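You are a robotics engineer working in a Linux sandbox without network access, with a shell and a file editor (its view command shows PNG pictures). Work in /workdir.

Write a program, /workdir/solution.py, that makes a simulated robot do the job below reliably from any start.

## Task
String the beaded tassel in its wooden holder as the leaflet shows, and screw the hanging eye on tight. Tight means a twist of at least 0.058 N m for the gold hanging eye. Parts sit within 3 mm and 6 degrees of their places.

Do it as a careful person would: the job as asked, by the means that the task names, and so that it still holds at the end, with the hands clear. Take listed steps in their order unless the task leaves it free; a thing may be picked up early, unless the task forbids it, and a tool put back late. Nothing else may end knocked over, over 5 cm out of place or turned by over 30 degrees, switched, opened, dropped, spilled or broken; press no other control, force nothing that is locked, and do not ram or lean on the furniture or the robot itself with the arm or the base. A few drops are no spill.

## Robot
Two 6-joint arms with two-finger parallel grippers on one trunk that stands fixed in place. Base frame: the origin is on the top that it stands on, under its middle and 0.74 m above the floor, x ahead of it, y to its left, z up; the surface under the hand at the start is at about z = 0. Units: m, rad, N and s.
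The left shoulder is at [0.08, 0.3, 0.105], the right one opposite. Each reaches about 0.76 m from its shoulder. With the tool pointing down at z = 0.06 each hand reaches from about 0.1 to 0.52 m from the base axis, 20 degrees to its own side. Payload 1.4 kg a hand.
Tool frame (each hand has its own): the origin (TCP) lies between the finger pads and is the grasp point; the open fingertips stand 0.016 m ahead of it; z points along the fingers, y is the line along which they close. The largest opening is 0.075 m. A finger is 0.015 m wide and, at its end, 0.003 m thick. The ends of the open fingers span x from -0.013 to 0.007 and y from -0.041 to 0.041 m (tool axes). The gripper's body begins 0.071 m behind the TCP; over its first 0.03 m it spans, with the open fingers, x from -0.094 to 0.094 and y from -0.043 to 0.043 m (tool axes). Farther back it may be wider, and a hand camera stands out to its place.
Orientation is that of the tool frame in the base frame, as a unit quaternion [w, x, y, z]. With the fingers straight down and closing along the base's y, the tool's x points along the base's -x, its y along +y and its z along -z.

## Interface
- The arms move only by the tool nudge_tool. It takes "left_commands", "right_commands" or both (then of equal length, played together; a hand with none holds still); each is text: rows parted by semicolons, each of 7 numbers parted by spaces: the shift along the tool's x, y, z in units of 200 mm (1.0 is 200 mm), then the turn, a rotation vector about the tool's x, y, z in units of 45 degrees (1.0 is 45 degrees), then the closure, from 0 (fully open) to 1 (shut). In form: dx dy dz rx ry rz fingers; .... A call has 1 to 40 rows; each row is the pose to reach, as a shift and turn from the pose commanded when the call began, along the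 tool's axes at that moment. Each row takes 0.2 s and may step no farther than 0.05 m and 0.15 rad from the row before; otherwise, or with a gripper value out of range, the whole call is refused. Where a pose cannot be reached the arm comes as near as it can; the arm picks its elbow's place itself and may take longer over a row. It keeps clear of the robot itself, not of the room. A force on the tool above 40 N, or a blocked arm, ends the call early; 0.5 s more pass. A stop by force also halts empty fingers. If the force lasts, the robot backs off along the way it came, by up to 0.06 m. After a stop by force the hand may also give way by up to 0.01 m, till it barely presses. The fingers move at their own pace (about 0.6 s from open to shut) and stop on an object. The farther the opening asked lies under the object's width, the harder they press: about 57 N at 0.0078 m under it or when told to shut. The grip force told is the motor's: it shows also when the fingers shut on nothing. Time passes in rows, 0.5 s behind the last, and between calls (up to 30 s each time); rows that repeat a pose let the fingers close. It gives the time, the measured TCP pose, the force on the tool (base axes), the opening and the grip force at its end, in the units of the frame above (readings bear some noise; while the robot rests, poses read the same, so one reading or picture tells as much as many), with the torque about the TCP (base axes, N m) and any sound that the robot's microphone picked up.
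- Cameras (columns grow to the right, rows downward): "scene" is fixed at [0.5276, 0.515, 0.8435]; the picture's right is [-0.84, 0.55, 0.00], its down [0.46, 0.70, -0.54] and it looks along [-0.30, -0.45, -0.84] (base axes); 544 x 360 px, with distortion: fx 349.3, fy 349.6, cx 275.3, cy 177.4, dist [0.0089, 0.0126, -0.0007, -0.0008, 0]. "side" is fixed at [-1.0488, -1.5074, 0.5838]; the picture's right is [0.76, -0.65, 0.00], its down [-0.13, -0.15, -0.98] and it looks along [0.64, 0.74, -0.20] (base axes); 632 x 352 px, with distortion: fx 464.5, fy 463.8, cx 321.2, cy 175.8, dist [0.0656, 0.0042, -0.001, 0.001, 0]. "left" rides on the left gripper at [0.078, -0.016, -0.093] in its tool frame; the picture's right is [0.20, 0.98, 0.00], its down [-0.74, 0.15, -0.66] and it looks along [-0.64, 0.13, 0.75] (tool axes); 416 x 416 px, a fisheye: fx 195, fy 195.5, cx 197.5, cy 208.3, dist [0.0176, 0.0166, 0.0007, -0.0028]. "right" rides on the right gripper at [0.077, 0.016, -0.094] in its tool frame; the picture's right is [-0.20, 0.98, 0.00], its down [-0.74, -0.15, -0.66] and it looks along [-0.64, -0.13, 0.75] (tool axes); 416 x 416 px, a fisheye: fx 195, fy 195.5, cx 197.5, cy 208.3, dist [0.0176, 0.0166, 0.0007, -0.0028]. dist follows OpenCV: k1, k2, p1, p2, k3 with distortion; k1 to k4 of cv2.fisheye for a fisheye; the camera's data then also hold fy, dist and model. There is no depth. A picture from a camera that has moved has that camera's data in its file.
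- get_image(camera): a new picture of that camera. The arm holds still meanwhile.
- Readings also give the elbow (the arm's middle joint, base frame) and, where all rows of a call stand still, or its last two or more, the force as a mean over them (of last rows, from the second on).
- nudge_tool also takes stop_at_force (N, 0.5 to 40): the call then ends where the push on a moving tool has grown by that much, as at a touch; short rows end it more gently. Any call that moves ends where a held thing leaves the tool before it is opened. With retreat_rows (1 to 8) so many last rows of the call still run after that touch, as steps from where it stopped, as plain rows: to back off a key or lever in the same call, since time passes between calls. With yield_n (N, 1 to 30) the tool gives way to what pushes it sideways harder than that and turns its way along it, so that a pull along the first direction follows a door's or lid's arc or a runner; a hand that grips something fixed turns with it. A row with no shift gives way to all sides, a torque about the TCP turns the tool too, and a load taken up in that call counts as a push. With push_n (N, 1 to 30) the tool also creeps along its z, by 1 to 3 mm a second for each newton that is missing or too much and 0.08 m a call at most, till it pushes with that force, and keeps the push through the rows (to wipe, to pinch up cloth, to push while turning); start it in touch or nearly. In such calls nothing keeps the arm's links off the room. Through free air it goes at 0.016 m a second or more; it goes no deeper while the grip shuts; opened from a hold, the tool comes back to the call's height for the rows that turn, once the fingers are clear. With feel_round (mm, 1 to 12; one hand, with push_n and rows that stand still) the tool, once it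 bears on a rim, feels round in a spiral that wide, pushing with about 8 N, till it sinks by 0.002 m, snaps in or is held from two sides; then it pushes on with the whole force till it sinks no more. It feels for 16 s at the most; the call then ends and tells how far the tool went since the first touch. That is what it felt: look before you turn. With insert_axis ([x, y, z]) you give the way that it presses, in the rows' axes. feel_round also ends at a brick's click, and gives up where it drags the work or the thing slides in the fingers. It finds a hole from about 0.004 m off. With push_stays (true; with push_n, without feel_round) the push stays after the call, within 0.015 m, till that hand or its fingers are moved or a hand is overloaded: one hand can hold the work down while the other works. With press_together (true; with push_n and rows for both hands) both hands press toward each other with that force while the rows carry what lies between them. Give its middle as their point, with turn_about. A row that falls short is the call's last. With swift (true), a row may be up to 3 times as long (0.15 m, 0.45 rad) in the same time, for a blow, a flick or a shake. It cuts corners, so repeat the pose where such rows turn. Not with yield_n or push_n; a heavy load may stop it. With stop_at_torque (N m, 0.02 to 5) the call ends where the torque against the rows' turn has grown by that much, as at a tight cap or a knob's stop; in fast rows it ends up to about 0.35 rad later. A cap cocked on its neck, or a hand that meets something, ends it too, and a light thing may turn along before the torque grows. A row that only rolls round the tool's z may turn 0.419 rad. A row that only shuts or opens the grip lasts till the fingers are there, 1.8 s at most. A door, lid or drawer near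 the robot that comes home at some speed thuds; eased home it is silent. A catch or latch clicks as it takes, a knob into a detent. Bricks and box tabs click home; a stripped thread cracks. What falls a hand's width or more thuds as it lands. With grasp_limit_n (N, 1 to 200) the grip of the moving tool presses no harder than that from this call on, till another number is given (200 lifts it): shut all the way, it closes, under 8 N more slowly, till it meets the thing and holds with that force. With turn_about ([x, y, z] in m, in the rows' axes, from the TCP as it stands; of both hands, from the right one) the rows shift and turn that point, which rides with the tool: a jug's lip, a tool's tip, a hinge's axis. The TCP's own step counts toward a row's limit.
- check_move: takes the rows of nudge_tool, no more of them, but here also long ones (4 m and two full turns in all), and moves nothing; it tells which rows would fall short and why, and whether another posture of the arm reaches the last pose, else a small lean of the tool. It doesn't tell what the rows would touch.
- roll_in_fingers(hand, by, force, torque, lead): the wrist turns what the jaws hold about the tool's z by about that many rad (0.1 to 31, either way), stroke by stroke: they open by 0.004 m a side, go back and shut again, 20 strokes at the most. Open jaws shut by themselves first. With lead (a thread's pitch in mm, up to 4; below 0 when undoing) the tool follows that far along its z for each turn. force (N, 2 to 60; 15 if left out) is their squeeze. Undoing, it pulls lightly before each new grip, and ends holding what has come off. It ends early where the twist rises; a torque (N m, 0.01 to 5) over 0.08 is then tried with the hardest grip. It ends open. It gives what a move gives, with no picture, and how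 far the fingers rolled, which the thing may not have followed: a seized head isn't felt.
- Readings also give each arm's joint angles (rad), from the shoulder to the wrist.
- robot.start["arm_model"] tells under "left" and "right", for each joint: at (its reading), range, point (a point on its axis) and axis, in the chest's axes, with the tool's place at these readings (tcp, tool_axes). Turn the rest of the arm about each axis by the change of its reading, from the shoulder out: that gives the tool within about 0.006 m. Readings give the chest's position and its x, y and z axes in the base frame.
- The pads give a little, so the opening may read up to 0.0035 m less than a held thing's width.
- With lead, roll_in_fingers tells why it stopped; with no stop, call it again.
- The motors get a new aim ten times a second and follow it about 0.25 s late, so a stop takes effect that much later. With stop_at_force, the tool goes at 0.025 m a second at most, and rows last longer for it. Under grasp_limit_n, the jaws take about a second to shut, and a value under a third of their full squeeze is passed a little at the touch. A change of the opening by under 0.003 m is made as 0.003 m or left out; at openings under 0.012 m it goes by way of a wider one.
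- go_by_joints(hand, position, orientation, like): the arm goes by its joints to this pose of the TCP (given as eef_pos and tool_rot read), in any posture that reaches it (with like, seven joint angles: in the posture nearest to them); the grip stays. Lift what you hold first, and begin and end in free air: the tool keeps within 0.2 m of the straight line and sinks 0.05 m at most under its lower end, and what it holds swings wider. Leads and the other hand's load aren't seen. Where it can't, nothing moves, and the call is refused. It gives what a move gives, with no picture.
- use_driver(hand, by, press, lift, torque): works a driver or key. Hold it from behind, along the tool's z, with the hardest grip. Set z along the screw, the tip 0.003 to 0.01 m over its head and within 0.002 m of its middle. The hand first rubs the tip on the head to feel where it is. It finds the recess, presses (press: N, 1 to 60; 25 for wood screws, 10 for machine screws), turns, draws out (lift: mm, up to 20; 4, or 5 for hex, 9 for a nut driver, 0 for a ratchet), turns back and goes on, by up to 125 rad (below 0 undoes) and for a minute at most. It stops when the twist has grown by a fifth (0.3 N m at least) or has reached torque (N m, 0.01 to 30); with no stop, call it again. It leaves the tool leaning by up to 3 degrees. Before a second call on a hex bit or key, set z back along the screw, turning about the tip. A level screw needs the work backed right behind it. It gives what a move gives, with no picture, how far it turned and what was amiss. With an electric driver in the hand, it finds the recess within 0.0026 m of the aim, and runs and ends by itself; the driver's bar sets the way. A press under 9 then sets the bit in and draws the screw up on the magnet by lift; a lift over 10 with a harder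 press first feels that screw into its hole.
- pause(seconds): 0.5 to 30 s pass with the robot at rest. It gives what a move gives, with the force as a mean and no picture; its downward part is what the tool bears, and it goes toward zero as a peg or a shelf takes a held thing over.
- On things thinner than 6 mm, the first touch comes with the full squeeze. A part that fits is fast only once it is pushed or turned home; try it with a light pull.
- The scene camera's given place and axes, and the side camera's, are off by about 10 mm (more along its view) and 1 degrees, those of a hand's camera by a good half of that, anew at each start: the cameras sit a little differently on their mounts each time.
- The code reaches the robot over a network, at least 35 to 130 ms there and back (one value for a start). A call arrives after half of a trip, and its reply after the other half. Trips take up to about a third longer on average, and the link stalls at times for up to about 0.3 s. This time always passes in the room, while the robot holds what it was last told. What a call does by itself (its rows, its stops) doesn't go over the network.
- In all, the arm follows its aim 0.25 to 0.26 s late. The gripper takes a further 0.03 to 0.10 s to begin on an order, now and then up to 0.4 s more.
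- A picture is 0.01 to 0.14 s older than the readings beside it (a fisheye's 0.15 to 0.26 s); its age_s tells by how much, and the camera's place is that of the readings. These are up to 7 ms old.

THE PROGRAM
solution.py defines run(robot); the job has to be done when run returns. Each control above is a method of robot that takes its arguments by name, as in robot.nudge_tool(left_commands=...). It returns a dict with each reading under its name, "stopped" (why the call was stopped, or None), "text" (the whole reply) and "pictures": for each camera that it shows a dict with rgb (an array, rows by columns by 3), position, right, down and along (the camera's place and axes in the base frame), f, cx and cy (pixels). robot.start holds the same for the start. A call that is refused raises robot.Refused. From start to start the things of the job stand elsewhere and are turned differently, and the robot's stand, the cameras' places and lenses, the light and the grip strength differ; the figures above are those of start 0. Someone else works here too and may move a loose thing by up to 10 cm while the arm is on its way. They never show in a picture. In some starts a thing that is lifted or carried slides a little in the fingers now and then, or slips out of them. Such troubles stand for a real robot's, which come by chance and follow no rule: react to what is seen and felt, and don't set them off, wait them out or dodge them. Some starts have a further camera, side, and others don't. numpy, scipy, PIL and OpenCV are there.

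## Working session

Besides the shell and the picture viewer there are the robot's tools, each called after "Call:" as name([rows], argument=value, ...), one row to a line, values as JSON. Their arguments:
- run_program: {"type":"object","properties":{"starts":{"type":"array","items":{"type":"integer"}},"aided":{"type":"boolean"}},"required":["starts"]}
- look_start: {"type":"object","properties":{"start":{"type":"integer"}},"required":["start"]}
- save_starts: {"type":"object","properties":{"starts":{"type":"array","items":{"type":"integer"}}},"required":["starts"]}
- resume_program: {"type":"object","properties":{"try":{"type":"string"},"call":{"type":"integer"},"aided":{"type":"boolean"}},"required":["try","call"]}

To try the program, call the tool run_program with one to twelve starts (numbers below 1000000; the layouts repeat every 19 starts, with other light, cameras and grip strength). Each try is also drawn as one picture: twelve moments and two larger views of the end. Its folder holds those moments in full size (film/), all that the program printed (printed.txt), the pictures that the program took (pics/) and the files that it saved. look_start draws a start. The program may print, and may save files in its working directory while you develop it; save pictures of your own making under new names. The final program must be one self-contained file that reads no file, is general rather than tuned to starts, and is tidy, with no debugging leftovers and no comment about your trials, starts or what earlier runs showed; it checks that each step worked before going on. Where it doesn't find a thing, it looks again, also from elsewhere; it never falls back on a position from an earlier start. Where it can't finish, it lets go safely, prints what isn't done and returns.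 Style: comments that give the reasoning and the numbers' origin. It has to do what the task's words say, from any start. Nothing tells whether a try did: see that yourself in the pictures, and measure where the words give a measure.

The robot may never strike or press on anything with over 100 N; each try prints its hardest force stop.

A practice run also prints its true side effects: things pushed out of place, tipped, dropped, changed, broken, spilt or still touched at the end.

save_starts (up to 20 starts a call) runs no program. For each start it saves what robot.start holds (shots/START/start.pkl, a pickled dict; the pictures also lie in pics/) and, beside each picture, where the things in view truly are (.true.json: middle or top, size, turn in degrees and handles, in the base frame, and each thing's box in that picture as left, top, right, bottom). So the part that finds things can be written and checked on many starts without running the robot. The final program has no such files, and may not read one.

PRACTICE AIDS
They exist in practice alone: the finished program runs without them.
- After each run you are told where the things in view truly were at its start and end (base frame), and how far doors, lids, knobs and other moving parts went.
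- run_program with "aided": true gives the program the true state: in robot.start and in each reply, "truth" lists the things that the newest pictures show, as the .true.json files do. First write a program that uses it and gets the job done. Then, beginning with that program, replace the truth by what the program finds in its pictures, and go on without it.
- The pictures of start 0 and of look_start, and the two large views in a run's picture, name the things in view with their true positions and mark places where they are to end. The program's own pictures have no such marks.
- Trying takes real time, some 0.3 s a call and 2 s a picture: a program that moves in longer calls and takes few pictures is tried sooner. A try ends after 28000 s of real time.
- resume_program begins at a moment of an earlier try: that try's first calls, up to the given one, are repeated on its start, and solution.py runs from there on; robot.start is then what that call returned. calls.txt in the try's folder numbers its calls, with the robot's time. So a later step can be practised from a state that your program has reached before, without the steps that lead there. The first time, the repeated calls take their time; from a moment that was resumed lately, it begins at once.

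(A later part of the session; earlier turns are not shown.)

```bash
cd /workdir/dev; sed -n 1,400p p7_job.py
```

```text
# ---------------------------------------------------------------- taking parts from the table

# Postures (degrees) that keep the whole hand above the skirt's rod. Between them, the two hand cameras see each
# place within reach twice, and every joint turns, which the calibration needs.
SURVEY = np.array([[-30, -15, 85, 80, 90, 50], [-10, -15, 85, 80, 105, -40], [20, -10, 85, 80, 105, -100],
                   [40, -20, 90, 80, 90, 0], [50, -20, 90, 80, 75, 50], [20, -5, 80, 80, 75, 100]]) * DEG
PARK = np.array([-10, -20, 85, 75, 90, 0]) * DEG
HOVER = 45 * MM
HEADINGS = np.arange(-180, 180, 10) * DEG
ROD_GRIP = np.array([-2, 0, 8]) * MM  # the middle of the pads
GRIP = 20  # N: ample for parts of some tens of grams
FULL_GRIP = 200  # lifts the limit, so that the fingers press with their 57 N
EYE_RISE = 1.5 * MM  # of the grip above the rod's tip: the pads have the eye's barrel, and clear the bead under it
EYE_GRIP = Pose(np.array([0.5, 0, 9]) * MM, tool_axes(0.0, 65 * DEG).T)
HOLD_HEIGHT = 12 * MM  # above the skirt's origin: between the cup's rim and the bell cap
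SKIRT_GRIP = Pose(np.array([-1, 0, 8]) * MM, tool_axes(math.pi, -60 * DEG).T)  # with the camera on top
# Tight is 0.058 N m, but the joints' friction alone can read as 0.1. So the eye counts as tight at one reading of
# FIRM, or after three strokes that read STIFF throughout.
FIRM, STIFF = 0.24, 0.13


@dataclass
class Grasp:
    cost: float
    hand: Hand
    place: np.ndarray
    heading: float
    lean: float
    askew: bool  # not square to the part's axis: good only for carrying it out of a tight spot

    def like(self, other):
        return (self.hand is other.hand and length(self.place - other.place) < 15 * MM
                and abs(wrap(self.heading - other.heading)) + abs(self.lean - other.lean) < 12 * DEG)


@dataclass
class Load:
    kind: Kind
    pose: Pose  # in the tool's axes
    lying: bool  # how it was on the table
    askew: bool
    width: float  # the gap that it leaves between the fingers
    shape: list


def grid(*axes):
    return (values.ravel() for values in np.meshgrid(*axes))


def lookouts(hands):
    """A round of the table, first from high up, then lower and closer: (hand, postures to choose from)."""
    found = collections.deque((hand, posture[None]) for hand in hands for posture in SURVEY)
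    for y, x in itertools.product(np.arange(-0.4, 0.55, 0.15), (0.2, 0.32, 0.44)):
        hand, spot = hands[int(y < 0)], np.array([x, y, 0.1])
        axes = tool_axes(bearing(spot - hand.arm.base) + np.array([0, -40, 40]) * DEG, 25 * DEG)
        found.append((hand, hand.solve(Pose(spot, axes))))
    return found


def grasp_pose(kind, pose, heading, lean):
    """The tool's pose that has a part between the middles of the pads. The poses and headings may be arrays."""
    at, axes = pose.at, tool_axes(heading, lean)
    if kind is SKIRT:  # by its rod, clear of the head
        return Pose(at + 112 * MM * pose.axes[..., 2] - axes @ ROD_GRIP, axes)
    # The tips reach 7 mm under the part's middle, or nearly to the table. A pad's middle line runs 21 degrees
    # off the tool's z, from the middle of the tip.
    under = min(7 * MM, kind.rise(pose.lying) - 0.7 * MM)
    corner = 5.4 * MM * abs(math.sin(lean))
    back = (under - corner) / math.cos(lean - 21 * DEG) * np.array([math.sin(21 * DEG), 0, math.cos(21 * DEG)])
    return Pose(at - axes @ (np.array([0.6, 0, 16]) * MM - back), axes)


def tool_poses(load, at, axes):
    """The tool's poses that bring the load to these places and axes."""
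    axes = axes @ load.axes.T
    return Pose(at - axes @ load.at, axes)


def best_lean(lying):
    """A part that lies has to be turned up by 90 degrees, and the wrist turns best short of level."""
    return (-10 if lying else 20) * DEG


def opening(kind, askew=False):
    """9 mm to spare on either side; the eye's ring reaches 24 mm from its barrel's middle."""
    return 30 * MM if kind is SKIRT else 60 * MM if kind is EYE and askew else 2 * kind.radius + 18 * MM


def run_ahead(free):
    """For each heading, for how many steps clockwise from it the way is free."""
    return np.cumprod([np.roll(free, k) for k in range(13)], axis=0).sum(0) - 1


def fuse(evidence):
    """The three vectors that agree best with the evidence. What disagrees with the rest counts less and less."""
    rates = np.array([np.kron(unknowns, np.eye(3)) for unknowns, _, _ in evidence])
    values = np.array([value for _, value, _ in evidence])
    weights, trust = np.linalg.inv([spread for _, _, spread in evidence]), np.ones(len(evidence))
    for _ in range(8):
        weighted = np.swapaxes(rates, 1, 2) @ weights * trust[:, None, None]
        solution = np.linalg.solve((weighted @ rates).sum(0), apply(weighted, values).sum(0))
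        misses = values - rates @ solution
        trust = 1 / (1 + (misses * apply(weights, misses)).sum(1) / 6)
    return solution.reshape(3, 3)


class Stroke:
    """A hand's arc about the tassel's axis, clockwise from start to end. The arm's calibration changes by some mm
    along it, so the hand's own camera notes where the rod's tip seems to be at both ends and halfway."""

    def __init__(self, hand, start, end, tip, stack):
        self.hand, self.start, self.end, self.stack = hand, start, end, stack
        self.marks, self.tops, self.guesses = np.linspace(start, end, 3), np.tile(tip, (3, 1)), np.tile(tip, (3, 1))

    def pose(self, yaw, rise):
        tip = np.power.outer(yaw, [2, 1, 0]) @ np.polyfit(self.marks, self.tops, 2)
        return tool_poses(EYE_GRIP, tip + rise * UP, about(UP, yaw))

    def turn(self, here, there, rise, free=True):
        yaws = np.linspace(here, there, int(abs(there - here) / (7 * DEG)) + 2)[1:]
        self.hand.drive(self.hand.solve(self.pose(yaws, rise)), free=free)

    def sight(self, mark):
        fit = self.hand.look().fit(self.stack, Pose(self.guesses[mark]), 5 * MM, 2 * DEG)
        say('   sight %d %.2f/%.2f' % (mark, fit.support, fit.seen), (fit.pose.at - self.tops[mark]) / MM, fit.pose.axes[:2, 2] / DEG) if fit.support < 0.7 or length(fit.pose.at - self.tops[mark]) > 2 * MM else 0  #D
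        if fit.support > 0.5:
            self.tops[mark] = fit.pose.at

    def rehearse(self):
        """Come down round the eye, and go along the arc and back without touching anything."""
        self.sight(0)
        self.guesses = self.tops.copy()
        self.hand.move(self.pose(self.start, EYE_RISE))
        for mark, yaw in enumerate(self.marks):
            if mark:
                self.tops[mark:] = self.guesses[mark:] = self.tops[mark - 1]
                self.turn(self.marks[mark - 1], yaw, EYE_RISE)
            self.sight(mark)
        self.guesses = self.tops.copy()
        self.turn(self.end, self.start, EYE_RISE)


class Job:
    def __init__(self, robot):
        self.robot = robot  #D
        self.hands = left, right = Hand(robot, "left"), Hand(robot, "right")
        left.other, right.other = right, left
        self.scene = Scene(self.hands)
        self.planner = Planner(self.scene)
        self.skirt = None
        self.strung, self.eye_on, self.tight = [], False, False
        self.tried = []  # grasps
        self.lookouts = lookouts(self.hands)

    def survey(self):
        for hand in self.hands:
            # Straight up first, as the skirt may stand close by. Higher up the wrist has to lean outward.
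            start = hand.tool
            if start.at[2] < 0.2:
                hand.drive([hand.solve(Pose(start.at + rise * UP, about(-Y, 4 * (rise - 0.02)) @ start.axes))
                            for rise in np.arange(1, 8) * 0.02])
            hand.sweep([PARK])
        for hand in self.hands:
            for posture in SURVEY:
                hand.sweep([posture])
                view = hand.look()
                self.scene.find_fingertips(view)
                self.scene.note(view, 40 * MM)
            hand.sweep([PARK])
        for gate in (25, 12):
            self.scene.calibrate(4)
            self.scene.regroup(gate * MM)
        self.scene.calibrate()
        self.scene.find_leaflet()
        self.scene.holder = self.find(HOLDER)

    def watch(self, hand, expected=None):
        """Take a picture and learn from it. Returns the things that it shows."""
        things = self.scene.note(hand.look(), expected=expected)
        self.scene.calibrate()
        return things

    def make_way(self, hand):
        if length(hand.links - PARK) > 0.2:
            self.planner.travel(hand, [PARK])

    def find(self, kind):
        """A part of this kind. If the map has none for sure, the cameras go on from one lookout to the next."""
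        for _ in range(len(self.lookouts)):
            if any(thing.worth > 0.4 for thing in self.scene.standing(kind)):
                break
            hand, postures = self.lookouts[0]
            self.lookouts.rotate(-1)
            self.make_way(hand.other)
            hand.grip(OPEN)
            room = self.planner.clearance(hand, postures, OPEN, other=hand.other.links)
            if self.planner.travel(hand, postures, np.where(room > ROOM, -room, np.inf)) is not None:
                self.watch(hand)
        if not self.scene.standing(kind):
            raise Setback(f"the {kind.name} is nowhere to be seen")
        return self.scene.standing(kind)[0]

    @property
    def top(self):
        """The top of the last part on the rod, above the skirt's origin."""
        return SKIRT_TOP + sum(2 * kind.height for kind in self.strung)

    def goal(self, kind):
        """Where a part's origin is when it is about to go in or on, and where it is let go."""
        if kind is SKIRT:
            seated = np.array([*self.scene.holder.pose.at[:2], SEAT + SKIRT.height])
            return seated + 60 * MM * UP, seated
        tip = self.skirt([0, 0, ROD_TIP])
        if kind is EYE:
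            return tip + 19 * MM * UP, tip
        return tip + (kind.height + 13 * MM) * UP, tip - min(30 * MM, ROD_TIP - self.top - kind.height) * UP

    def deliveries(self, hand, kind, load, gap):
        """The cost of each way to turn about the tassel's axis when bringing a load there, and the postures."""
        above, below = (hand.solve(tool_poses(load, at, about(UP, HEADINGS))) for at in self.goal(kind))
        room = np.minimum(*(self.planner.clearance(hand, links, gap, (self.planner, self.scene.holder), floor=False)
                            for links in (above, below)))
        cost = abs(above[:, 4] - math.pi / 2) + 0.5 * abs(above[:, 5]) + 4 * np.maximum(0.15 - hand.slack(above), 0)
        return np.where(room > 10 * MM, cost, np.inf), above

    def reach(self, hand, poses, gap, without=()):
        """The cost of going straight down to each of these poses at the table."""
        low, high = hand.solve(poses), hand.solve(poses.shifted(HOVER * UP))
        room = np.minimum(*(self.planner.clearance(hand, links, gap, without, floor=False) for links in (low, high)))
        cost = (0.5 * abs(low[:, 4] - math.pi / 2) + 0.3 * abs(low[:, 5]) + 100 * np.maximum(15 * MM - room, 0)
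                + 4 * np.maximum(0.2 - np.minimum(hand.slack(low), hand.slack(high)), 0))
        return np.where(room > 4 * MM, cost, np.inf)

    def onward(self, hand, kind, lean, lying):
        """The cost of delivering a part that was taken with this lean; 10 if that cannot be done."""
        pose = Pose(kind.rise(lying) * UP, table_axes(0.0, lying))
        load = grasp_pose(kind, pose, 0.0, lean).inverse() @ pose
        return min(self.deliveries(hand, kind, load, opening(kind))[0].min(), 10)

    def grasps(self, thing):
        """Ways to take a part, the best first. From a cost of 10 on, it has to be put down and taken anew.
        Where it is not known how a bead rests, the best way is that which lets the camera look straight down."""
        found, kind, lying = [], thing.kind, thing.pose.lying
        known, choices = thing.certain or kind not in BEADS, [(HEADINGS, False)]
        if known and lying:
            along = bearing(thing.pose.axes[:, 2]) + np.array([0, math.pi])
            choices = [(along, False)] + [(HEADINGS, True)] * (kind is not SKIRT)
        for hand, lean, (headings, askew) in itertools.product(self.hands, np.arange(-40, 51, 5) * DEG, choices):
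            cost = self.reach(hand, grasp_pose(kind, thing.pose, headings, lean), opening(kind, askew), [thing])
            if np.isinf(cost).all():
                continue
            if known:
                onward = np.full(len(cost), 20.0 if askew else self.onward(hand, kind, lean, lying))
                if lying and kind not in EITHER_WAY:
                    onward[1] = max(onward[1], 10)  # its top has to point away from the camera
                cost += onward + abs(lean - best_lean(lying))
            else:
                cost += 4 * abs(lean + 15 * DEG)
            cost += 10 * (abs(lean - 10 * DEG) > 36 * DEG)  # so steep a lean has the pads' corners only on the part
            found += [Grasp(cost[k], hand, thing.pose.at, headings[k], lean, askew)
                      for k in np.flatnonzero(np.isfinite(cost))]
        return sorted(found, key=lambda grasp: grasp.cost)

    def deepest(self, hand, goal):
        """The posture commanded for a grasp at worst: it leads the hand by 8 mm or so, here toward the robot."""
        body = min((spot - goal.at for spot in (0 * UP, hand.arm.base, hand.other.arm.base)), key=length) * (1, 1, 0)
        return hand.solve(goal.shifted(8 * MM * unit(body)))

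    def hover(self, thing):
        """Bring a hand above a part for the best grasp not yet tried, and return that grasp."""
        tries = 0
        for grasp in self.grasps(thing):
            if tries == 8 or any(map(grasp.like, self.tried)):
                continue
            hand, low = grasp.hand, grasp_pose(thing.kind, thing.pose, grasp.heading, grasp.lean)
            self.make_way(hand.other)
            if hand.accepts(self.deepest(hand, low)):
                say(thing.kind.name, hand.name, 'cost %.2f heading %.0f lean %.0f' % (grasp.cost, grasp.heading / DEG, grasp.lean / DEG), thing.pose.at / MM, 'lying' * thing.pose.lying, '?' * (not thing.certain), 'askew' * grasp.askew)  #D
                hand.grip(opening(thing.kind, grasp.askew))
                if self.planner.travel(hand, [hand.solve(low.shifted(HOVER * UP))]) is not None:
                    return grasp
                tries += 1
            self.tried.append(grasp)
        if tries < 8:
            self.tried = []  # all have had their turn
        thing.gone = thing.worth < 1  # a doubtful sighting in an awkward place is likely to be something else
        raise Setback(f"there is no way to the {thing.kind.name}")

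    def pick(self, kind):
        """Take a part from the table, and return the hand that has it."""
        for _ in range(8):
            thing = self.find(kind)
            grasp = self.hover(thing)
            if thing not in self.watch(grasp.hand, thing):
                say('  not seen', thing.worth)  #D
                thing.gone = True  # someone has moved it, or it is hidden from this side
                self.tried.append(grasp)
                continue
            seen = thing.sightings[-1].on_table()
            turned = seen.lying and seen.axes[:, 2] @ thing.pose.axes[:, 2] < 0.8 and kind not in EITHER_WAY
            if turned or not thing.certain:
                say('  examined', 'lying %.0f' % (bearing(seen.axes[:, 2]) / DEG) if seen.lying else 'upright', seen.at / MM, thing.sightings[-1].worth, tr(self.robot, kind, seen.at))  #D
                thing.pose, thing.certain = seen, True
                continue
            self.tried.append(grasp)
            if self.take(thing, seen, grasp):
                return grasp.hand
        raise Setback(f"the {kind.name} could not be taken")

    def take(self, thing, seen, grasp):
        """Go down round a part where it was last seen, close the fingers and lift it. Returns whether they have it."""
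        kind, hand, heading, gap = thing.kind, grasp.hand, grasp.heading, opening(thing.kind, grasp.askew)
        if seen.lying and not grasp.askew:
            heading += wrap(2 * (bearing(seen.axes[:, 2]) - heading)) / 2
        if kind in EITHER_WAY and not grasp.askew or not seen.lying:
            seen.axes = table_axes(heading, seen.lying)
        goal = grasp_pose(kind, seen, heading, grasp.lean)
        if (self.planner.clearance(hand, hand.solve(goal)[None], gap, [thing], floor=False)[0] < 0
                or hand.objection(np.linspace(hand.links, self.deepest(hand, goal), 5))):
            say('  crowded')  #D
            return False
        hand.move(goal.shifted(7 * MM * UP))
        hand.home_in(0 * UP, goal, 1 * MM)  # on the table the fingertips would stick
        miss = hand.move(goal, 0.003, free=False)
        if length(miss) < 7 * MM:
            hand.grip(0, FULL_GRIP if kind is SKIRT else GRIP)  # the skirt would swing about a light pinch on its rod
        thing.gone = True
        say('  seen-map', (seen.at - thing.pose.at) / MM, 'miss', miss / MM, hand.force, 'gap', hand.gap / MM)  #D
        width = 3 * MM if kind is SKIRT else 2 * kind.radius  # the pads give by up to 3.5 mm
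        if not (2 * MM < hand.gap < gap - 4 * MM if grasp.askew else abs(hand.gap - width) < min(width / 2, 3.5 * MM)):
            hand.grip(gap)
            hand.shift(HOVER * UP)
            self.scene.tumbled(kind)
            self.watch(hand)
            return False
        held = hand.tool.inverse() @ seen
        held.at[1] = 0  # the fingers push it to their middle
        hand.load = Load(kind, held, seen.lying, grasp.askew, hand.gap, kind.shape)
        hand.shift((60 * MM if kind is SKIRT else HOVER) * UP)
        self.check_load(hand)
        return True

    def check_load(self, hand):
        """Look how the load lies in the fingers, and follow it if it has slid down or swung about the pads."""
        view, tool, load = hand.look(), hand.tool, hand.load
        was = tool @ load.pose
        if load.kind is EYE:  # its ring may face any way
            load.shape = max(([piece.spun(spin * DEG) for piece in EYE.shape] for spin in range(0, 180, 12)),
                             key=lambda shape: view.fit(shape, was, 3 * MM, 2 * DEG).support)
        fit = view.fit(load.shape, was, 3 * MM, 2 * DEG)
        say('   load [%d] %.2f/%.2f' % (view.n, fit.support, fit.seen), (fit.pose.at - was.at) / MM, 'gap %.1f' % ((hand.gap - load.width) / MM), tr(self.robot, load.kind, tool.at), 'expected', was.at / MM)  #D
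        if load.kind is SKIRT and (fit.support < 0.7 or length(fit.pose.at - was.at) > 5 * MM):
            pads = Pose(tool(ROD_GRIP))
            poses = [pads @ Pose(np.zeros(3), about(tool.axes[:, 1], swing)) @ pads.inverse() @ was.shifted(-slide * was.axes[:, 2])
                       for slide, swing in zip(*grid(np.arange(0, 48, 8) * MM, np.arange(-18, 19, 6) * DEG))]
            fit = max((view.fit(SKIRT.shape, guess, 3 * MM, 2 * DEG, (7, 4, 2)) for guess in poses),
                      key=lambda fit: fit.support)
            say('   slid %.2f/%.2f' % (fit.support, fit.seen), (fit.pose.at - was.at) / MM, fit.pose.axes[:2, 2] / DEG)  #D
            if fit.support > 0.6:
                load.pose = tool.inverse() @ fit.pose

    def put_down(self, hand):
        """Put the load down where, and turned so that, a hand can take it anew and deliver it."""
        kind, lying, askew = hand.load.kind, hand.load.lying, hand.load.askew
        gap = opening(kind, askew)
        x, y, heading = grid(np.arange(0.2, 0.41, 0.04), np.arange(-0.3, 0.35, 0.04), HEADINGS[::2])
        at, axes = np.column_stack([x, y, np.full(len(x), kind.rise(lying))]), table_axes(heading, lying)
        puts = tool_poses(hand.load.pose, at, axes)
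        cost = self.reach(hand, puts, gap) + length(at - hand.tool.at)
        fine = np.isfinite(cost)
        if fine.any():
            places = Pose(at[fine], axes[fine])
            cost[fine] += np.min([self.reach(taker, grasp_pose(kind, places, heading[fine], lean), opening(kind))
                                  + self.onward(taker, kind, lean, lying) for taker in self.hands
                                  for lean in best_lean(lying) + np.array([0, 10]) * DEG], axis=0)
        self.make_way(hand.other)
        k = self.planner.travel(hand, hand.solve(puts.shifted(HOVER * UP)), cost)
        if k is None:
            raise Setback(f"there is no place to put the {kind.name} down")
        say('  relay', at[k], heading[k] / DEG, cost[k])  #D
        put = Pose(puts.at[k], puts.axes[k])
        hand.move(put.shifted(8 * MM * UP))
        hand.move(put.shifted(-1 * MM * UP), 0.003, free=False)
        hand.grip(gap)
        thing = Thing(kind, Pose(at[k], axes[k]), not askew)
        self.scene.things.append(thing)
        hand.move(put.shifted(HOVER * UP))
        self.watch(hand, thing)
        return thing

    def fetch(self, kind):
        """Bring a part above its place, by way of the table if it needs another hand or grip. Returns the hand."""
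        for _ in range(4):
            hand = next((hand for hand in self.hands if hand.load), None) or self.pick(kind)
            cost, above = self.deliveries(hand, kind, hand.load.pose, hand.gap)
            self.make_way(hand.other)
            if not hand.load.askew and self.planner.travel(hand, above, cost) is not None:
                self.check_load(hand)
                return hand
            self.put_down(hand)
```

```bash
cd /workdir/dev; sed -n 401,800p p7_job.py
```

```text
        raise Setback(f"no hand can bring the {kind.name} to the holder")

    # ------------------------------------------------------------ stringing

    def stack(self):
        """The strung parts and the rod above them, with the origin at the rod's tip."""
        pieces, height = [], SKIRT_TOP - ROD_TIP
        for kind in self.strung:
            pieces += [piece.raised(height + kind.height) for piece in kind.shape]
            height += 2 * kind.height
        # The eye's barrel goes from 3 mm above the tip to 2 mm under it as it is screwed on.
        return pieces + [EYE.shape[0].raised(0.5 * MM) if self.eye_on else rod(self.top).raised(-ROD_TIP)]

    @property
    def tip(self):
        return self.skirt.shifted(ROD_TIP * UP)

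    def observe(self, watcher, target):
        """Post a hand where its camera sees the target at right angles to the other's."""
        heading, lean, back = grid(HEADINGS, np.array([35, 45, 55]) * DEG, [0.09, 0.11, 0.14, 0.18])
        axes = tool_axes(heading, lean)
        links = watcher.solve(Pose(target + back[:, None] * unit(axes @ watcher.mount.at) + 0.015 * UP, axes))
        room = self.planner.clearance(watcher, links, OPEN, other=watcher.other.links)
        across = abs(np.sin(heading - bearing(target - watcher.other.tool(watcher.other.mount.at))))
        cost = 10 * back - 2 * across + 0.3 * abs(links[:, 4] - math.pi / 2) + abs(lean - 45 * DEG)
        watcher.grip(OPEN)
        k = self.planner.travel(watcher, links, np.where(room > 25 * MM, cost, np.inf), tries=8)
        say('  watcher', k is not None and '%.0f %.0f %.2f across %.2f' % (heading[k] / DEG, lean[k] / DEG, back[k], across[k]))  #D

    def compare(self, hand, shape, guess, spot):
        """From both cameras: where the load's foot lies in the tool's axes, and where a spot on something else is.

        The unknowns are those two places and the offset between the two arms' calibrations. Each piece of evidence
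        tells the sum of some of them, with a covariance.
        """
        foot = -hand.load.kind.height * UP
        # The load lies midway between the pads. Along them it is where it was taken, unless it has slid a little.
        doubt = hand.tool.axes @ np.diag([2 * MM, 0.7 * MM, 2.5 * MM]) ** 2 @ hand.tool.axes.T
        evidence = [((1, 0, 0), (hand.tool @ hand.load.pose)(foot), doubt),
                    ((0, 1, 0), guess(spot), np.eye(3) * (20 * MM) ** 2),
                    ((0, 0, 1), np.zeros(3), np.eye(3) * (5 * MM) ** 2)]

        def learn(unknowns, fit, part, origin=0):
            if fit.support > 0.5:
                # Along the line of sight only the apparent size tells, which blur and shade falsify by some per cent.
                sight = fit.pose(part) - view.camera.at
                spread = fit.spread_at(part) + np.outer(sight, sight) * 0.03 ** 2 + np.eye(3) * (0.25 * MM) ** 2
                evidence.append((unknowns, fit.pose(part) - origin, spread))
            return fit.support > 0.5

        for looker in (hand, hand.other):
            view, tool, foreign = looker.look(), hand.tool, int(looker is not hand)
            if foreign:
                own, (_, pieces) = view.blockers
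                view.blockers = [own]
                fingers = view.fit(fingertips(hand.gap), tool, 3.5 * MM, 1 * DEG)
                if learn((0, 0, 1), fingers, 10 * MM * UP, tool(10 * MM * UP)):
                    tool = fingers.pose
                view.blockers.append((tool, pieces))
                say('    fingers %.2f/%.2f' % (fingers.support, fingers.seen), (tool.at - hand.tool.at) / MM, end='')  #D
            load = view.fit(hand.load.shape, tool @ hand.load.pose, 3 * MM, 2 * DEG)
            view.blockers.append((load.pose, hand.load.shape))
            fixed = view.fit(shape, guess, 5 * MM, 1.5 * DEG)
            learn((1, 0, foreign), load, foot)
            learn((0, 1, foreign), fixed, spot)
            say('    [%d] %s load %.2f/%.2f' % (view.n, looker.name[0], load.support, load.seen), tool.local(load.pose.at) / MM, 'fixed %.2f/%.2f' % (fixed.support, fixed.seen), fixed.pose(spot) / MM, 'd', (fixed.pose(spot) - load.pose(foot)) / MM)  #D
        if not any(unknowns[1] for unknowns, _, _ in evidence[3:]):
            raise Setback(f"neither camera sees where the {hand.load.kind.name} goes")
        held, target, _ = fuse(evidence)
        say('   way', (target - held) / MM, 'slid', (hand.tool.local(held) - hand.load.pose(foot)) / MM, tr(self.robot, hand.load.kind, hand.tool.at))  #D
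        return hand.tool.local(held), target

    def align(self, hand, shape, guess, spot, standoff):
        """Centre the load's foot at the standoff above a spot. Returns how high above the spot it is then."""
        height, axes = None, hand.tool.axes
        for attempt in range(8):
            held, target = self.compare(hand, shape, guess, spot)
            # Only the first pictures, from higher up, show the spot's height well.
            height = target[2] = target[2] if height is None else height
            goal = Pose(target + standoff * UP, axes)
            way = goal.at - hand.tool(held)
            if attempt and length(way[:2]) < (0.9 * MM if attempt < 4 else 1.5 * MM):
                return standoff - way[2]
            if abs(way[2]) > 3 * MM or length(way[:2]) > 3 * MM:
                hand.move(goal.shifted(-axes @ held), 0.004)
            hand.home_in(held, goal)
        raise Setback(f"the {hand.load.kind.name} does not come to rest over its place")

    def lower(self, hand, distance, shape, guess, spot):
        """Lower the load gently. Returns where the spot is then from its foot."""
        hand.shift(-distance * UP, 0.002, free=False)
        held, target = self.compare(hand, shape, guess, spot)
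        say('   inserted', hand.force, (target - hand.tool(held)) / MM)  #D
        return target - hand.tool(held)

    def seat_skirt(self):
        hand = self.fetch(SKIRT)
        self.observe(hand.other, self.scene.holder.pose.at + 0.04 * UP)
        with contextlib.suppress(Dropped):  # it may have dropped into its place
            rim = HOLDER.shape, self.scene.holder.pose, (RIM - HOLDER.height) * UP
            way = self.lower(hand, self.align(hand, *rim, 13 * MM) + 11 * MM, *rim)
            if way[2] < 5 * MM or length(way[:2]) > 6 * MM:
                raise Setback("the skirt caught on the holder's rim")
            hand.shift((way[2] - RIM + SEAT - 2 * MM) * UP, 0.004, free=False)
        hand.grip(opening(SKIRT))
        hand.back_off(0.05, 0.02)
        self.skirt = Pose(self.goal(SKIRT)[1])
        self.planner.add(SKIRT.balls, self.skirt)
        if not self.inspect(likely=False):
            self.skirt, self.planner.built = None, np.zeros((0, 4))
            raise Setback("the skirt does not stand in the holder")
        del self.scene.kinds[SKIRT]

    def margin(self, hand):
        """By how much more of the newest part's outline shows than of the rod inside it; [] if there is no telling."""
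        stack, view = self.stack(), hand.look()
        newest = stack[-2 if self.strung and not self.eye_on else -1]
        # The rest of the tassel alone tells where to look, or the fit would slide to something like that part.
        rest = [Piece(piece.points) if piece is newest and self.strung else piece for piece in stack]
        whole = view.fit(rest + [SKIRT.shape[2].raised(-ROD_TIP)], self.tip, 5 * MM, 1.5 * DEG)
        part = view.fit([newest], whole.pose, 1.5 * MM, 0.5 * DEG, (4, 3, 2))
        bare = view.fit([hidden_rod(newest)], whole.pose, 0.7 * MM, 0.5 * DEG, (2, 2)).support if self.strung else 0
        say('   inspect [%d] %s %s %.2f/%.2f last %.2f/%.2f bare %.2f' % (view.n, hand.name[0], (self.strung or [SKIRT])[-1].name.replace(' ', '_'), whole.support, whole.seen, part.support, part.seen, bare), (whole.pose.at - self.tip.at) / MM, whole.pose.axes[:2, 2] / DEG, tr(self.robot, (self.strung or [SKIRT])[-1], self.skirt.at))  #D
        clear = whole.support > 0.5 and part.seen > 0.3 and length(view.camera.at - self.tip.at) < 0.3
        return [part.support - bare] if clear else []

    def inspect(self, likely):
        """Whether the newest part is in its place; `likely` if it was seen to go there.
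        If neither camera can tell from where it is, they move."""
        margins = self.margin(self.hands[0]) + self.margin(self.hands[1])
        for hand in self.hands:
            if not margins:
                self.observe(hand, self.tip.at)
                margins = self.margin(hand)
        return bool(margins) and np.mean(margins) > -0.2 * likely  # about 0.6 with the part and -0.6 without

    def string(self, kind):
        hand = self.fetch(kind)
        self.observe(hand.other, self.tip.at)
        with contextlib.suppress(Dropped):  # it may have dropped into its place
            tip = self.stack(), self.tip, 0 * UP
            way = self.lower(hand, self.align(hand, *tip, 7 * MM) + 11 * MM, *tip)
            if way[2] < 6 * MM or length(way[:2]) > 4 * MM:
                raise Setback(f"the {kind.name} missed the rod")
            # Down as far as the gripper clears the rod's tip; the bead slides the rest of the way.
            hand.shift((way[2] - min(60 * MM, ROD_TIP - self.top - 2 * MM)) * UP, 0.004, free=False)
        held = hand.load is not None
        hand.grip(opening(kind))
        hand.back_off(0.04, 0.03)
        self.planner.add(kind.balls, self.skirt.shifted((self.top + kind.height) * UP))
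        self.strung.append(kind)
        if not self.inspect(likely=held):
            self.strung.pop()
            raise Setback(f"the {kind.name} is not on the rod")
        if kind not in BEADS[len(self.strung):]:
            del self.scene.kinds[kind]

    # ------------------------------------------------------------ the hanging eye

    def set_eye(self):
        hand = self.fetch(EYE)
        self.observe(hand.other, self.tip.at)
        with contextlib.suppress(Dropped):  # it may have dropped into its place
            if not self.catch_thread(hand, self.align(hand, self.stack(), self.tip, 0 * UP, 8 * MM)):
                raise Setback("the eye missed the rod's end")
        held = hand.load is not None
        hand.grip(50 * MM)
        state(self.robot, hand, 'eye set')  #D
        hand.back_off(0.04, 0.02)
        self.planner.add(EYE.balls, self.tip.shifted(2 * MM * UP))
        self.check_eye(likely=held)
        del self.scene.kinds[EYE]

    def catch_thread(self, hand, height):
        """Set the eye down on the rod's end, and try whether the thread has taken it: then the tassel comes along
        when the eye is lifted. In doubt it counts as caught, or it might drag the tassel out of the holder."""
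        with contextlib.suppress(Setback):
            way = self.lower(hand, height + 7 * MM, self.stack(), self.tip, 0 * UP)
            low = hand.tool
            hand.shift(20 * MM * UP, 0.004, free=False)
            held, target = self.compare(hand, self.stack(), self.tip.shifted((hand.tool.at - low.at) / 2), 0 * UP)
            say('  pull', (hand.tool.at - low.at) / MM, 'way', way / MM, 'then', (target - hand.tool(held)) / MM)  #D
            if (way - target + hand.tool(held))[2] > 6 * MM:
                return False
            hand.move(low.shifted(-1 * MM * UP), 0.004, free=False)
        return True

    def check_eye(self, likely):
        self.eye_on = True
        if not self.inspect(likely):
            self.eye_on = False
            raise Setback("the eye is not on the rod")

    def plan_screwing(self):
        """Who holds the skirt from which side, so that the other hand has the longest stroke; the best first."""
        plans, own = [], (self.planner, self.scene.holder)
        for holder in self.hands:
            turner = holder.other
            holds = holder.solve(tool_poses(SKIRT_GRIP, self.skirt([0, 0, HOLD_HEIGHT]), about(UP, HEADINGS)))
            arc = turner.solve(tool_poses(EYE_GRIP, self.tip.at, about(UP, HEADINGS)))
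            room = self.planner.clearance(holder, holds, 60 * MM, own)
            for k in np.flatnonzero((room > 0) & (holder.slack(holds) > 0.1)):
                clear = self.planner.clearance(turner, arc, 50 * MM, own, holds[k])
                steps = run_ahead((clear > 15 * MM) & (turner.slack(arc) > 0.12))
                start = HEADINGS[steps.argmax()]
                end = start - steps.max() * 10 * DEG
                apart = min(abs(wrap(np.array([start, end]) - HEADINGS[k])).min(), 80 * DEG)
                if steps.max() > 3:
                    cost = 0.5 * abs(holds[k, 4] - math.pi / 2) - 3 * (start - end) - apart
                    plans.append((cost, holder, HEADINGS[k], start, end))
        return sorted(plans, key=lambda plan: plan[0])

    def hold_skirt(self, hand, heading):
        """Close a hand on the skirt just above the cup. Returns whether it got there."""
        def grasp(holder):
            return tool_poses(SKIRT_GRIP, holder(0 * UP) + (self.skirt.at[2] + HOLD_HEIGHT - HOLDER.height) * UP, about(UP, heading))

        self.make_way(hand.other)
        hand.grip(60 * MM)
        holder = self.scene.holder.pose
        if self.planner.travel(hand, [hand.solve(grasp(holder).shifted(0.02 * UP - 0.045 * level(heading)))]) is None:
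            return False
        for attempt in range(5):
            fit = hand.look().fit(HOLDER.shape, holder, 4 * MM, 1.5 * DEG)
            if fit.support > 0.5:
                holder = Pose(fit.pose([0, 0, 0.04]) - 0.04 * UP, holder.axes)
            way = grasp(holder).at - hand.tool.at
            say('   hold %.2f/%.2f' % (fit.support, fit.seen), way / MM, hand.force)  #D
            if length(way) > 4 * MM:
                hand.move(grasp(holder), 0.006)
            elif length(way[:2]) > 1 * MM:
                hand.home_in(0 * UP, grasp(holder), 0.6 * MM, 0.5)
            else:
                break
        if length(way) < 6 * MM:
            hand.grip(0, 40)
        say('   gap', hand.gap / MM)  #D
        if 23 * MM < hand.gap < 35 * MM:
            return True
        hand.grip(60 * MM)
        hand.back_off(0.045, 0.02)
        return False

    def twist(self, turner):
        """The torque about the tassel's axis that the two hands bear against each other: the mean of both readings."""
        turning, holding = (hand.torque[2] + np.cross(hand.tool.at - self.skirt.at, hand.force)[2]
                            for hand in (turner, turner.other))
        return (turning - holding) / 2

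    def tighten_eye(self):
        """One hand holds the skirt, which would spin in the cup, while the other screws the eye down."""
        for cost, holder, heading, start, end in self.plan_screwing()[:6]:
            say('  plan', holder.name, cost, heading / DEG, start / DEG, end / DEG)  #D
            if self.hold_skirt(holder, heading):
                break
        else:
            raise Setback("no hand can hold the skirt")
        hand = holder.other
        stroke = Stroke(hand, start, end, self.tip.at, self.stack())
        hand.grip(50 * MM)
        if self.planner.travel(hand, [hand.solve(stroke.pose(start, 45 * MM))]) is None:
            raise Setback("there is no way to the eye")
        stroke.rehearse()
        checkpoint(self)  #D
        tight = self.screw(hand, stroke)
        hand.grip(50 * MM)
        hand.shift(45 * MM * UP)
        holder.grip(60 * MM)
        holder.back_off(0.045, 0.02)
        self.check_eye(likely=tight)
        if not tight:
            raise Setback("the eye does not get tight")
        self.tight = True

    def screw(self, hand, stroke):
        """Turn the eye stroke by stroke. Returns whether it is tight."""
        force, stiff = GRIP, 0
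        for count in range(40):  # the thread has about 6.5 turns, some 22 strokes
            stroke.sight(0)
            hand.home_in(0 * UP, stroke.pose(stroke.start, EYE_RISE), 0.8 * MM, 0.7)
            hand.grip(0, force)
            if hand.gap < EYE.radius:
                return False
            twists = []
            marks = np.linspace(stroke.start, stroke.end, 2 if force == GRIP else 7)
            for here, there in zip(marks, marks[1:]):
                stroke.turn(here, there, EYE_RISE - 1.5 * MM, free=False)
                twists.append(self.twist(hand))
                if twists[-1] > FIRM:
                    break
            gap = hand.gap  #D
            hand.grip(36 * MM)
            state(self.robot, hand, 'stroke %d' % count, (np.round(twists, 2), 'open %.2f' % self.twist(hand), gap, (stroke.tops[0] * 1e3).round(1)))  #D
            stiff = stiff + 1 if np.median(twists[-3:]) > STIFF else 0
            if twists[-1] > FIRM or stiff == 3:
                return True
            if twists[-1] > 0.07:  # the light grip would slip from about 0.09 N m on
                force = FULL_GRIP
            stroke.turn(there, stroke.start, EYE_RISE)
        return False

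    # ------------------------------------------------------------ the whole job

    def steps(self):
        """What is left to do, in the leaflet's order: (words, the part to be fetched, the step)."""
        steps = [("finding the holder", None, self.survey)] * (self.scene.holder is None)
        steps += [("standing the skirt in the holder", SKIRT, self.seat_skirt)] * (self.skirt is None)
        steps += [(f"stringing the {kind.name}", kind, functools.partial(self.string, kind))
                  for kind in BEADS[len(self.strung):]]
        steps += [("setting the eye on", EYE, self.set_eye)] * (not self.eye_on)
        return steps + [("tightening the eye", None, self.tighten_eye)] * (not self.tight)

    def assemble(self):
        setbacks = collections.Counter()
        while self.steps():
            _, kind, step = self.steps()[0]
            left = len(self.steps())
            checkpoint(self) if not setbacks[left] else 0  #D
            try:
                step()
            except Setback as setback:
                print(f"Setback: {setback}")
                say('   at [%d]' % self.robot.n)  #D
                setbacks[left] += 1
                self.recover(self.steps()[0][1], setbacks[left] % 3 == 0)
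                if setbacks[left] == 10:
                    return

    def recover(self, kind, afresh):
        """After a setback a load goes straight up, clear of the rod; `afresh` it is put down to be taken anew.
        Empty hands open, rise and look what has become of the part."""
        loaded = [hand for hand in self.hands if hand.load]
        if kind and (afresh or not loaded):
            self.scene.tumbled(kind)
        for hand in self.hands:
            hand.rest()
            with contextlib.suppress(Setback):
                if hand.load:
                    way = self.goal(kind)[0] - hand.tool(hand.load.pose.at)
                    hand.shift(max(25 * MM, way[2] * (length(way[:2]) < 30 * MM)) * UP, free=False)
                else:
                    hand.grip(OPEN)
                    if length(hand.links - PARK) > 0.2:
                        hand.shift(25 * MM * UP)
                        self.watch(hand)
        if loaded and loaded[0].load and afresh:
            with contextlib.suppress(Setback):
                self.put_down(loaded[0]).certain = False

    def withdraw(self):
        """Put down what is held, and take both hands up and away."""
        for hand in self.hands:
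            with contextlib.suppress(Setback):
                if hand.load:
                    self.put_down(hand)
        for hand in self.hands + self.hands[:1]:  # the first may have to wait for the second to be out of its way
            with contextlib.suppress(Setback):
                hand.grip(OPEN)
                self.make_way(hand)


def run(robot):
    robot = Rec(robot)  #D
    job = Job(robot)
    job = restore(robot, '/workdir/runs/' + RESUME) if RESUME else job  #D
    hook(job)  #D
    job.assemble()
    job.withdraw()
    robot.save()  #D
    if job.steps():
        print("Not done: " + "; ".join(words for words, _, _ in job.steps()))
    else:
        print("The tassel is strung and its eye is tight.")
```

```bash
cd /workdir/dev; cat dv.py dbg.py ex.py e10.py dev.sh lg.sh shapefit.py; ls ../runs | tail -30; df -h /workdir | tail -1
```

```text
import glob,json,pickle,os,sys
for _f in sorted(glob.glob('/workdir/dev/p[0-9]_*.py')): exec(compile(open(_f).read(),_f,'exec'))
from cam import sheet,crop,plot
from PIL import Image
from scipy.optimize import least_squares
np.set_printoptions(precision=2,suppress=True,linewidth=190)
def pic(path):
    path=path[:-4] if path.endswith('.png') else path
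    d=json.load(open(path+'.json')); d['rgb']=np.array(Image.open(path+'.png').convert('RGB')); return d
def show(v,items,centre=None,half=40,scale=5,gain=130):
    """items: list of (shape,pose) or arrays of points"""
    im=(np.clip(v.image*gain/255,0,1)**0.8*255).astype(np.uint8)
    if centre is None: centre=v.project(items[0][1].at)
    elif len(centre)==3: centre=v.project(np.array(centre))
    out=crop(im,centre[0],centre[1],half,scale); cols=[(0,255,255),(255,0,255),(0,255,0),(255,128,0)]
    for k,it in enumerate(items):
        if isinstance(it,tuple):
            sh=[Piece(p.points,p.tint or 'black',p.cut) for p in it[0]]
            P=it[1](v.outline(sh,it[1])[0])
        else: P=np.atleast_2d(it)
        if not len(P): continue
        vis=v.visible(P)
        for u,ok in zip((v.project(P)-centre+half)*scale-0.5,vis):
            if abs(u).max()<5000: cv2.circle(out,tuple(np.round(u*4).astype(int)),4 if ok else 0,cols[k%4] if ok else (255,255,0),-1,cv2.LINE_AA,2)
    return out
def load_run(run):
    d=pickle.load(open(sorted(glob.glob(f'/workdir/runs/{run}*/log.pkl'),key=len)[0],'rb')); return d
import types,time
def replay(run,nominal=True):
    """hands and views of a logged run"""
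    d=load_run(run); rb=types.SimpleNamespace(start=d['start']); H={h:Hand(rb,h) for h in('left','right')}; H['left'].other,H['right'].other=H['right'],H['left']; views=[]
    for e in d['log']:
        h=H[e['cam']]; o=h.other; h.q,h.play,h.gap,o.q,o.play,o.gap=(e[k] for k in('q','play','gap','oq','oplay','ogap')); h.mount=Pose(*e['mount'])
        if not nominal: h.flaws,o.flaws=e['flaws'],e['oflaws']
        rb.get_image=lambda camera:{'pictures':{camera:e['pic']}}; v=h.look(); v.e=e; v.n=e['n']; v.tool=h.tool; views.append(v)
    return d,list(H.values()),views
def report(T,scene):
    for th in scene.things:
        if th.gone: continue
        c=[t for t in T if t['name']==th.kind.name]; off=th.pose([0,0,0.009]) if th.kind is EYE else th.pose.at
        e=min(((off-t['centre'])[:2]*1e3 for t in c),key=length) if c else th.pose.at[:2]*1e3
        print('  %s n%d w%.1f %s'%(th.kind.name.split()[-1 if 'bead' not in th.kind.name else 0],len(th.sightings),th.worth,np.round(e,1)),end=';')
    print()
def load_state(path):
    path=glob.glob('/workdir/runs/'+path.replace('/','*/state_')+'.pkl')[0]
    class U(pickle.Unpickler):
        def persistent_load(s,p): return {'kind':lambda:next(k for k in KINDS if k.name==p[1]),'robot':lambda:None,'class':lambda:globals()[p[1]],'none':lambda:None}[p[0]]()
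    return U(open(path,'rb')).load()
say=print
import pickle as _pk
np.set_printoptions(precision=2,suppress=True,linewidth=190)
class Rec:
    """Records pictures and replies of a development run."""
    def __init__(s,robot): s.r=robot; s.start=robot.start; s.Refused=robot.Refused; s.log=[]; s.moves=[]; s.last=robot.start; s.truth=robot.start.get('truth'); s.n=0; s.tag=''
    def __getattr__(s,name):
        def call(**kw):
            r=getattr(s.r,name)(**kw); s.n+=1
            if r.get('truth'): s.truth=r['truth']+[t for t in s.truth or [] if t['name'] not in [u['name'] for u in r['truth']]]
            if name=='get_image' and kw['camera']=='scene': pass
            elif name=='get_image': s.log.append(dict(n=s.n,tag=s.tag,cam=kw['camera'],pic=r['pictures'][kw['camera']],truth=r.get('truth'),read={k:v for k,v in s.last.items() if k not in('pictures','truth','text')}))
            elif 'time' in r:
                s.last=r; s.moves.append(dict(n=s.n,name=name,**{k:v for k,v in r.items() if k not in('pictures','truth','text')}))
                if r.get('stopped'): print('   [%d] STOP'%s.n,r['stopped'][:200])
                for line in r['text'].split('\n'):
                    if 'sound' in line.lower() or 'hear' in line.lower(): print('   [%d]'%s.n,line[:200])
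            return r
        return call
    def true(s,name,near=None):
        T=[t for t in s.truth if name in t['name']]
        if near is not None: T.sort(key=lambda t:np.linalg.norm(np.array(t['centre'])-near))
        return T[0] if T else None
    def save(s,**kw): _pk.dump(dict(log=s.log,moves=s.moves,drives=DRIVES,start=s.start,**kw),open('log.pkl','wb'))
_look=Hand.look
def _logged_look(self):
    v=_look(self); e=self.robot.log[-1]; e.update(q=self.q,play=self.play,gap=self.gap,oq=self.other.q,oplay=self.other.play,ogap=self.other.gap,flaws=self.flaws,oflaws=self.other.flaws,mount=(self.mount.at,self.mount.axes)); v.n=self.robot.n; return v
Hand.look=_logged_look
def report(robot,scene):
    T=robot.start.get('truth') or []
    for th in scene.things:
        if th.gone: continue
        c=[t for t in T if t['name']==th.kind.name]; off=th.pose([0,0,0.0095]) if th.kind is EYE else th.pose.at
        say('  %-17s n=%d w=%.1f'%(th.kind.name,len(th.sightings),th.worth),th.pose.at[:2]*1e3,min(((off-t['centre'])[:2]*1e3 for t in c),key=length) if c else '')
def tr(robot,kind,near):
    t=robot.true(kind.name,near) if robot.truth else None
    return t and 'TRUE %s tilt %s yaw %s'%(t['centre'],t['tilt'],t['yaw'])
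def say(*a,**k): print(*a,**k,file=_LOG); _LOG.flush()
_LOG=open('log.txt','w')
_print=print
def print(*a,**k):
    _print(*a,**k)
    if 'file' not in k: _print(*a,**k,file=_LOG)
def _rebuild(name): return object.__new__(globals()[name])
class _P(_pk.Pickler):
    def persistent_id(s,o):
        if isinstance(o,Kind): return ('kind',o.name)
        if isinstance(o,Rec): return ('robot','')
        if isinstance(o,type) and globals().get(o.__name__) is o and o.__name__ in('Job','Hand','Scene','Planner','Thing','Sighting','Pose','View','Piece','Kinematics','Load','Stroke','Grasp'): return ('class',o.__name__)
        if isinstance(o,np.ndarray) and o.ndim==3 and o.shape[0]>300: return ('none','')
def checkpoint(job):
    with open('state_%d.pkl'%(job.robot.n+job.robot.base),'wb') as f: _P(f).dump(job)
    say('CHECKPOINT',job.robot.n+job.robot.base,'t=%.0f'%job.robot.last['time'])
def restore(robot,path):
    class U(_pk.Unpickler):
        def persistent_load(s,p): return {'kind':lambda:next(k for k in KINDS if k.name==p[1]),'robot':lambda:robot,'class':lambda:globals()[p[1]],'none':lambda:None}[p[0]]()
    robot.base=int(path.split('_')[-1][:-4]); return U(open(path,'rb')).load()
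Rec.base=0
_drive=Hand.drive; _send=Hand.send
def _logged_drive(self,path,closure=None,free=True):
    e=dict(n=self.robot.n,hand=self.name,q0=self.q,l0=self.links,path=np.array(path),extra=self.extra_lead.copy(),free=free,load=self.load and self.load.kind.name)
    _drive(self,path,closure,free); e.update(q1=self.q,l1=self.links,aim=self.arm.inverse(self.aim.at,self.aim.axes),w=self.weight(self.q)); DRIVES.append(e)
Hand.drive=_logged_drive; DRIVES=[]
_objection=Hand.objection; _SEEN={}
def _logged_objection(self,path):
    import re
    t=_objection(self,path)
    if t:
        key=re.sub(r'[\d.,\- ]+','',t); _SEEN[key]=_SEEN.get(key,0)+1
        if _SEEN[key]<2: say('    [%d] OBJECTION'%self.robot.n,t.replace('\n',' | ')[:300])
    return t
Hand.objection=_logged_objection
def state(robot,hand,tag,extra=''):
    if not robot.truth: say(tag,extra); return
    robot.get_image(camera='scene'); e,s=robot.true('eye'),robot.true('skirt')
    say(tag,'eye',e['centre'],e['tilt'],'sk',s['centre'][2],s['yaw'],'rel',round(wrap((e['yaw']-s['yaw'])*DEG)/DEG),extra)
# practice only: lets parts fall on purpose during the carry, to exercise the recovery
def hook(job):
    rng=np.random.default_rng(int(abs(job.robot.start['left_eef_pos'][0])*1e4)+int(abs(job.robot.start['right_eef_pos'][1])*1e4)*7+1)
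    done=set(); drive=Hand.drive; rows=Hand.rows; Hand.slip=None; job.tight=True
    def d(self,path,closure=None,free=True):
        key=len(job.steps())
        if self.load and len(path)>=9 and free and key not in done:
            done.add(key)
            if rng.random()<(0.25 if self.load.kind is SKIRT else 0.8 if self.load.kind in(EYE,CAP) else 0.5):
                f=rng.uniform(0.15,0.95); self.slip=min(int(f*len(path)),len(path)-3,36)
                say('TESTDROP',self.load.kind.name,'f %.2f'%f,self.place(np.array(path[self.slip])).at/MM)
                kind=self.load.kind
                try: drive(self,path,closure,free)
                finally:
                    self.slip=None; job.robot.pause(seconds=1.5); job.robot.get_image(camera='scene')
                    say('TESTLAND',[(t['centre'],t['tilt']) for t in job.robot.truth if t['name']==kind.name],'holder',job.scene.holder.pose.at[:2]/MM)
                return
        drive(self,path,closure,free)
    def r(self,poses):
        out=rows(self,poses)
        if self.slip is not None:
            k=self.name+'_commands'; R=out[k].split('; ')
            for i in range(self.slip,self.slip+2): R[i]=' '.join(R[i].split()[:6]+['%.3f'%max(0,1-(self.load.width+14*MM)/OPEN)])
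            out[k]='; '.join(R); self.slip=None
        return out
    Hand.drive=d; Hand.rows=r
#!/bin/bash
# dev build; optional arg: state file (TRY/state_N.pkl)
cd /workdir/dev; echo "RESUME='$1'" > /tmp/res.py; ./mk.sh p[1-7]_*.py dbg.py ex.py /tmp/res.py ${2:-e8.py}
#!/bin/bash
# lg.sh RUN from to : log lines between call numbers
python3 - "$@" <<'PY'
import sys,re,glob
n=0;lo,hi=int(sys.argv[2]),int(sys.argv[3]); full=len(sys.argv)>4
for l in open(glob.glob('/workdir/runs/'+sys.argv[1]+'/log.txt')[0]):
    m=re.search(r'\[(\d+)\]|CHECKPOINT (\d+)',l)
    if m: n=int(m.group(1) or m.group(2))
    if lo<=n<=hi and (full or not l.startswith('    ')): print(re.sub(' +',' ',l.rstrip()).replace('[ ','[').replace(' ]',']')[:210])
PY
from dv import *
from scipy.spatial import cKDTree
def shapefit(make,x,items,shift=3*MM,tilt=1*DEG,prior=None,its=4,reaches=(5,3,2,2),free_tilt=True):
    """items: [view,pose]; returns params and poses"""
    x=np.array(x,float); x0=x.copy(); prior=np.ones(len(x))*3 if prior is None else np.array(prior,float); G=[p for v,p in items]; poses=[v.fit(make(x),p,shift,tilt,reaches).pose for v,p in items]
    for it in range(its):
        E=[]
        for (v,_),p in zip(items,poses):
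            M,N,T=v.outline(make(x),p); ok=v.visible(p(M)); M,N,T=M[ok],N[ok],T[ok]; px=v.project(p(M)); keep=[]
            off,st=v.edges(px,N,T,2.5 if it<2 else 1.5); keep.append((px+N*off[:,None])[st])
            E.append(np.concatenate(keep))
        def one(k,sh,d):
            v=items[k][0]; p=Pose(poses[k].at+d[:3]*MM,turn(d[3:]*DEG)@poses[k].axes); M,N,T=v.outline(sh,p); px=v.project(p(M)); i=cKDTree(px).query(E[k])[1]
            return np.r_[((E[k]-px[i])*N[i]).sum(1)/0.4,(p.at-G[k].at)/shift,turn_vector(p.axes@G[k].axes.T)/tilt]
        n=len(x); sh=make(x); r0=[one(k,sh,np.zeros(6)) for k in range(len(items))]; r=np.concatenate(r0); J=np.zeros((len(r),n+6*len(items))); 
        for j in range(n):
            h=0.02*prior[j]; s2=make(x+h*np.eye(n)[j]); J[:,j]=(np.concatenate([one(k,s2,np.zeros(6)) for k in range(len(items))])-r)/h
        a=0; isedge=[]
        for k in range(len(items)):
            for j in range(6): J[a:a+len(r0[k]),n+6*k+j]=(one(k,sh,0.05*np.eye(6)[j])-r0[k])/0.05
            a+=len(r0[k]); isedge+=[1]*(len(r0[k])-6)+[0]*6
        isedge=np.array(isedge); d=np.zeros(J.shape[1]); Pm=np.diag(np.r_[prior**-2.,np.zeros(6*len(items))])
        for _ in range(6):
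            w=1/(1+isedge*(r+J@d)**2/1.5); A=J.T*w@J+Pm; d=-np.linalg.solve(A,J.T*w@r+Pm@np.r_[x-x0,np.zeros(6*len(items))])
        x+=d[:n]; poses=[Pose(p.at+d[n+6*k:][:3]*MM,turn(d[n+6*k:][3:6]*DEG)@p.axes) for k,p in enumerate(poses)]
    print('  x',x,'+-',np.sqrt(np.diag(np.linalg.inv(A)))[:n],'mad px %.2f'%(np.median(abs(r[isedge>0]))*0.4))
    return x,poses
def barrel(d,h,top,power,tint):
    s=np.sin(np.linspace(-1,1,13)*math.pi/2); return [revolve(zip(d/2*(1-(1-top)*abs(s)**power),h/2*s),tint)]
041_start16
041_start17
041_start6
041_start7
041_start8
041_start9
042_start0
042_start18
042_start20
042_start21
042_start22
042_start23
042_start24
042_start25
042_start26
042_start28
042_start7
042_start9
043_start25
044_start0
045_start0
045_start1
045_start2
045_start3
045_start4
045_start5
045_start6
045_start7
045_start8
045_start9
/dev/vda        252G  8.9G   73G  11% /
```

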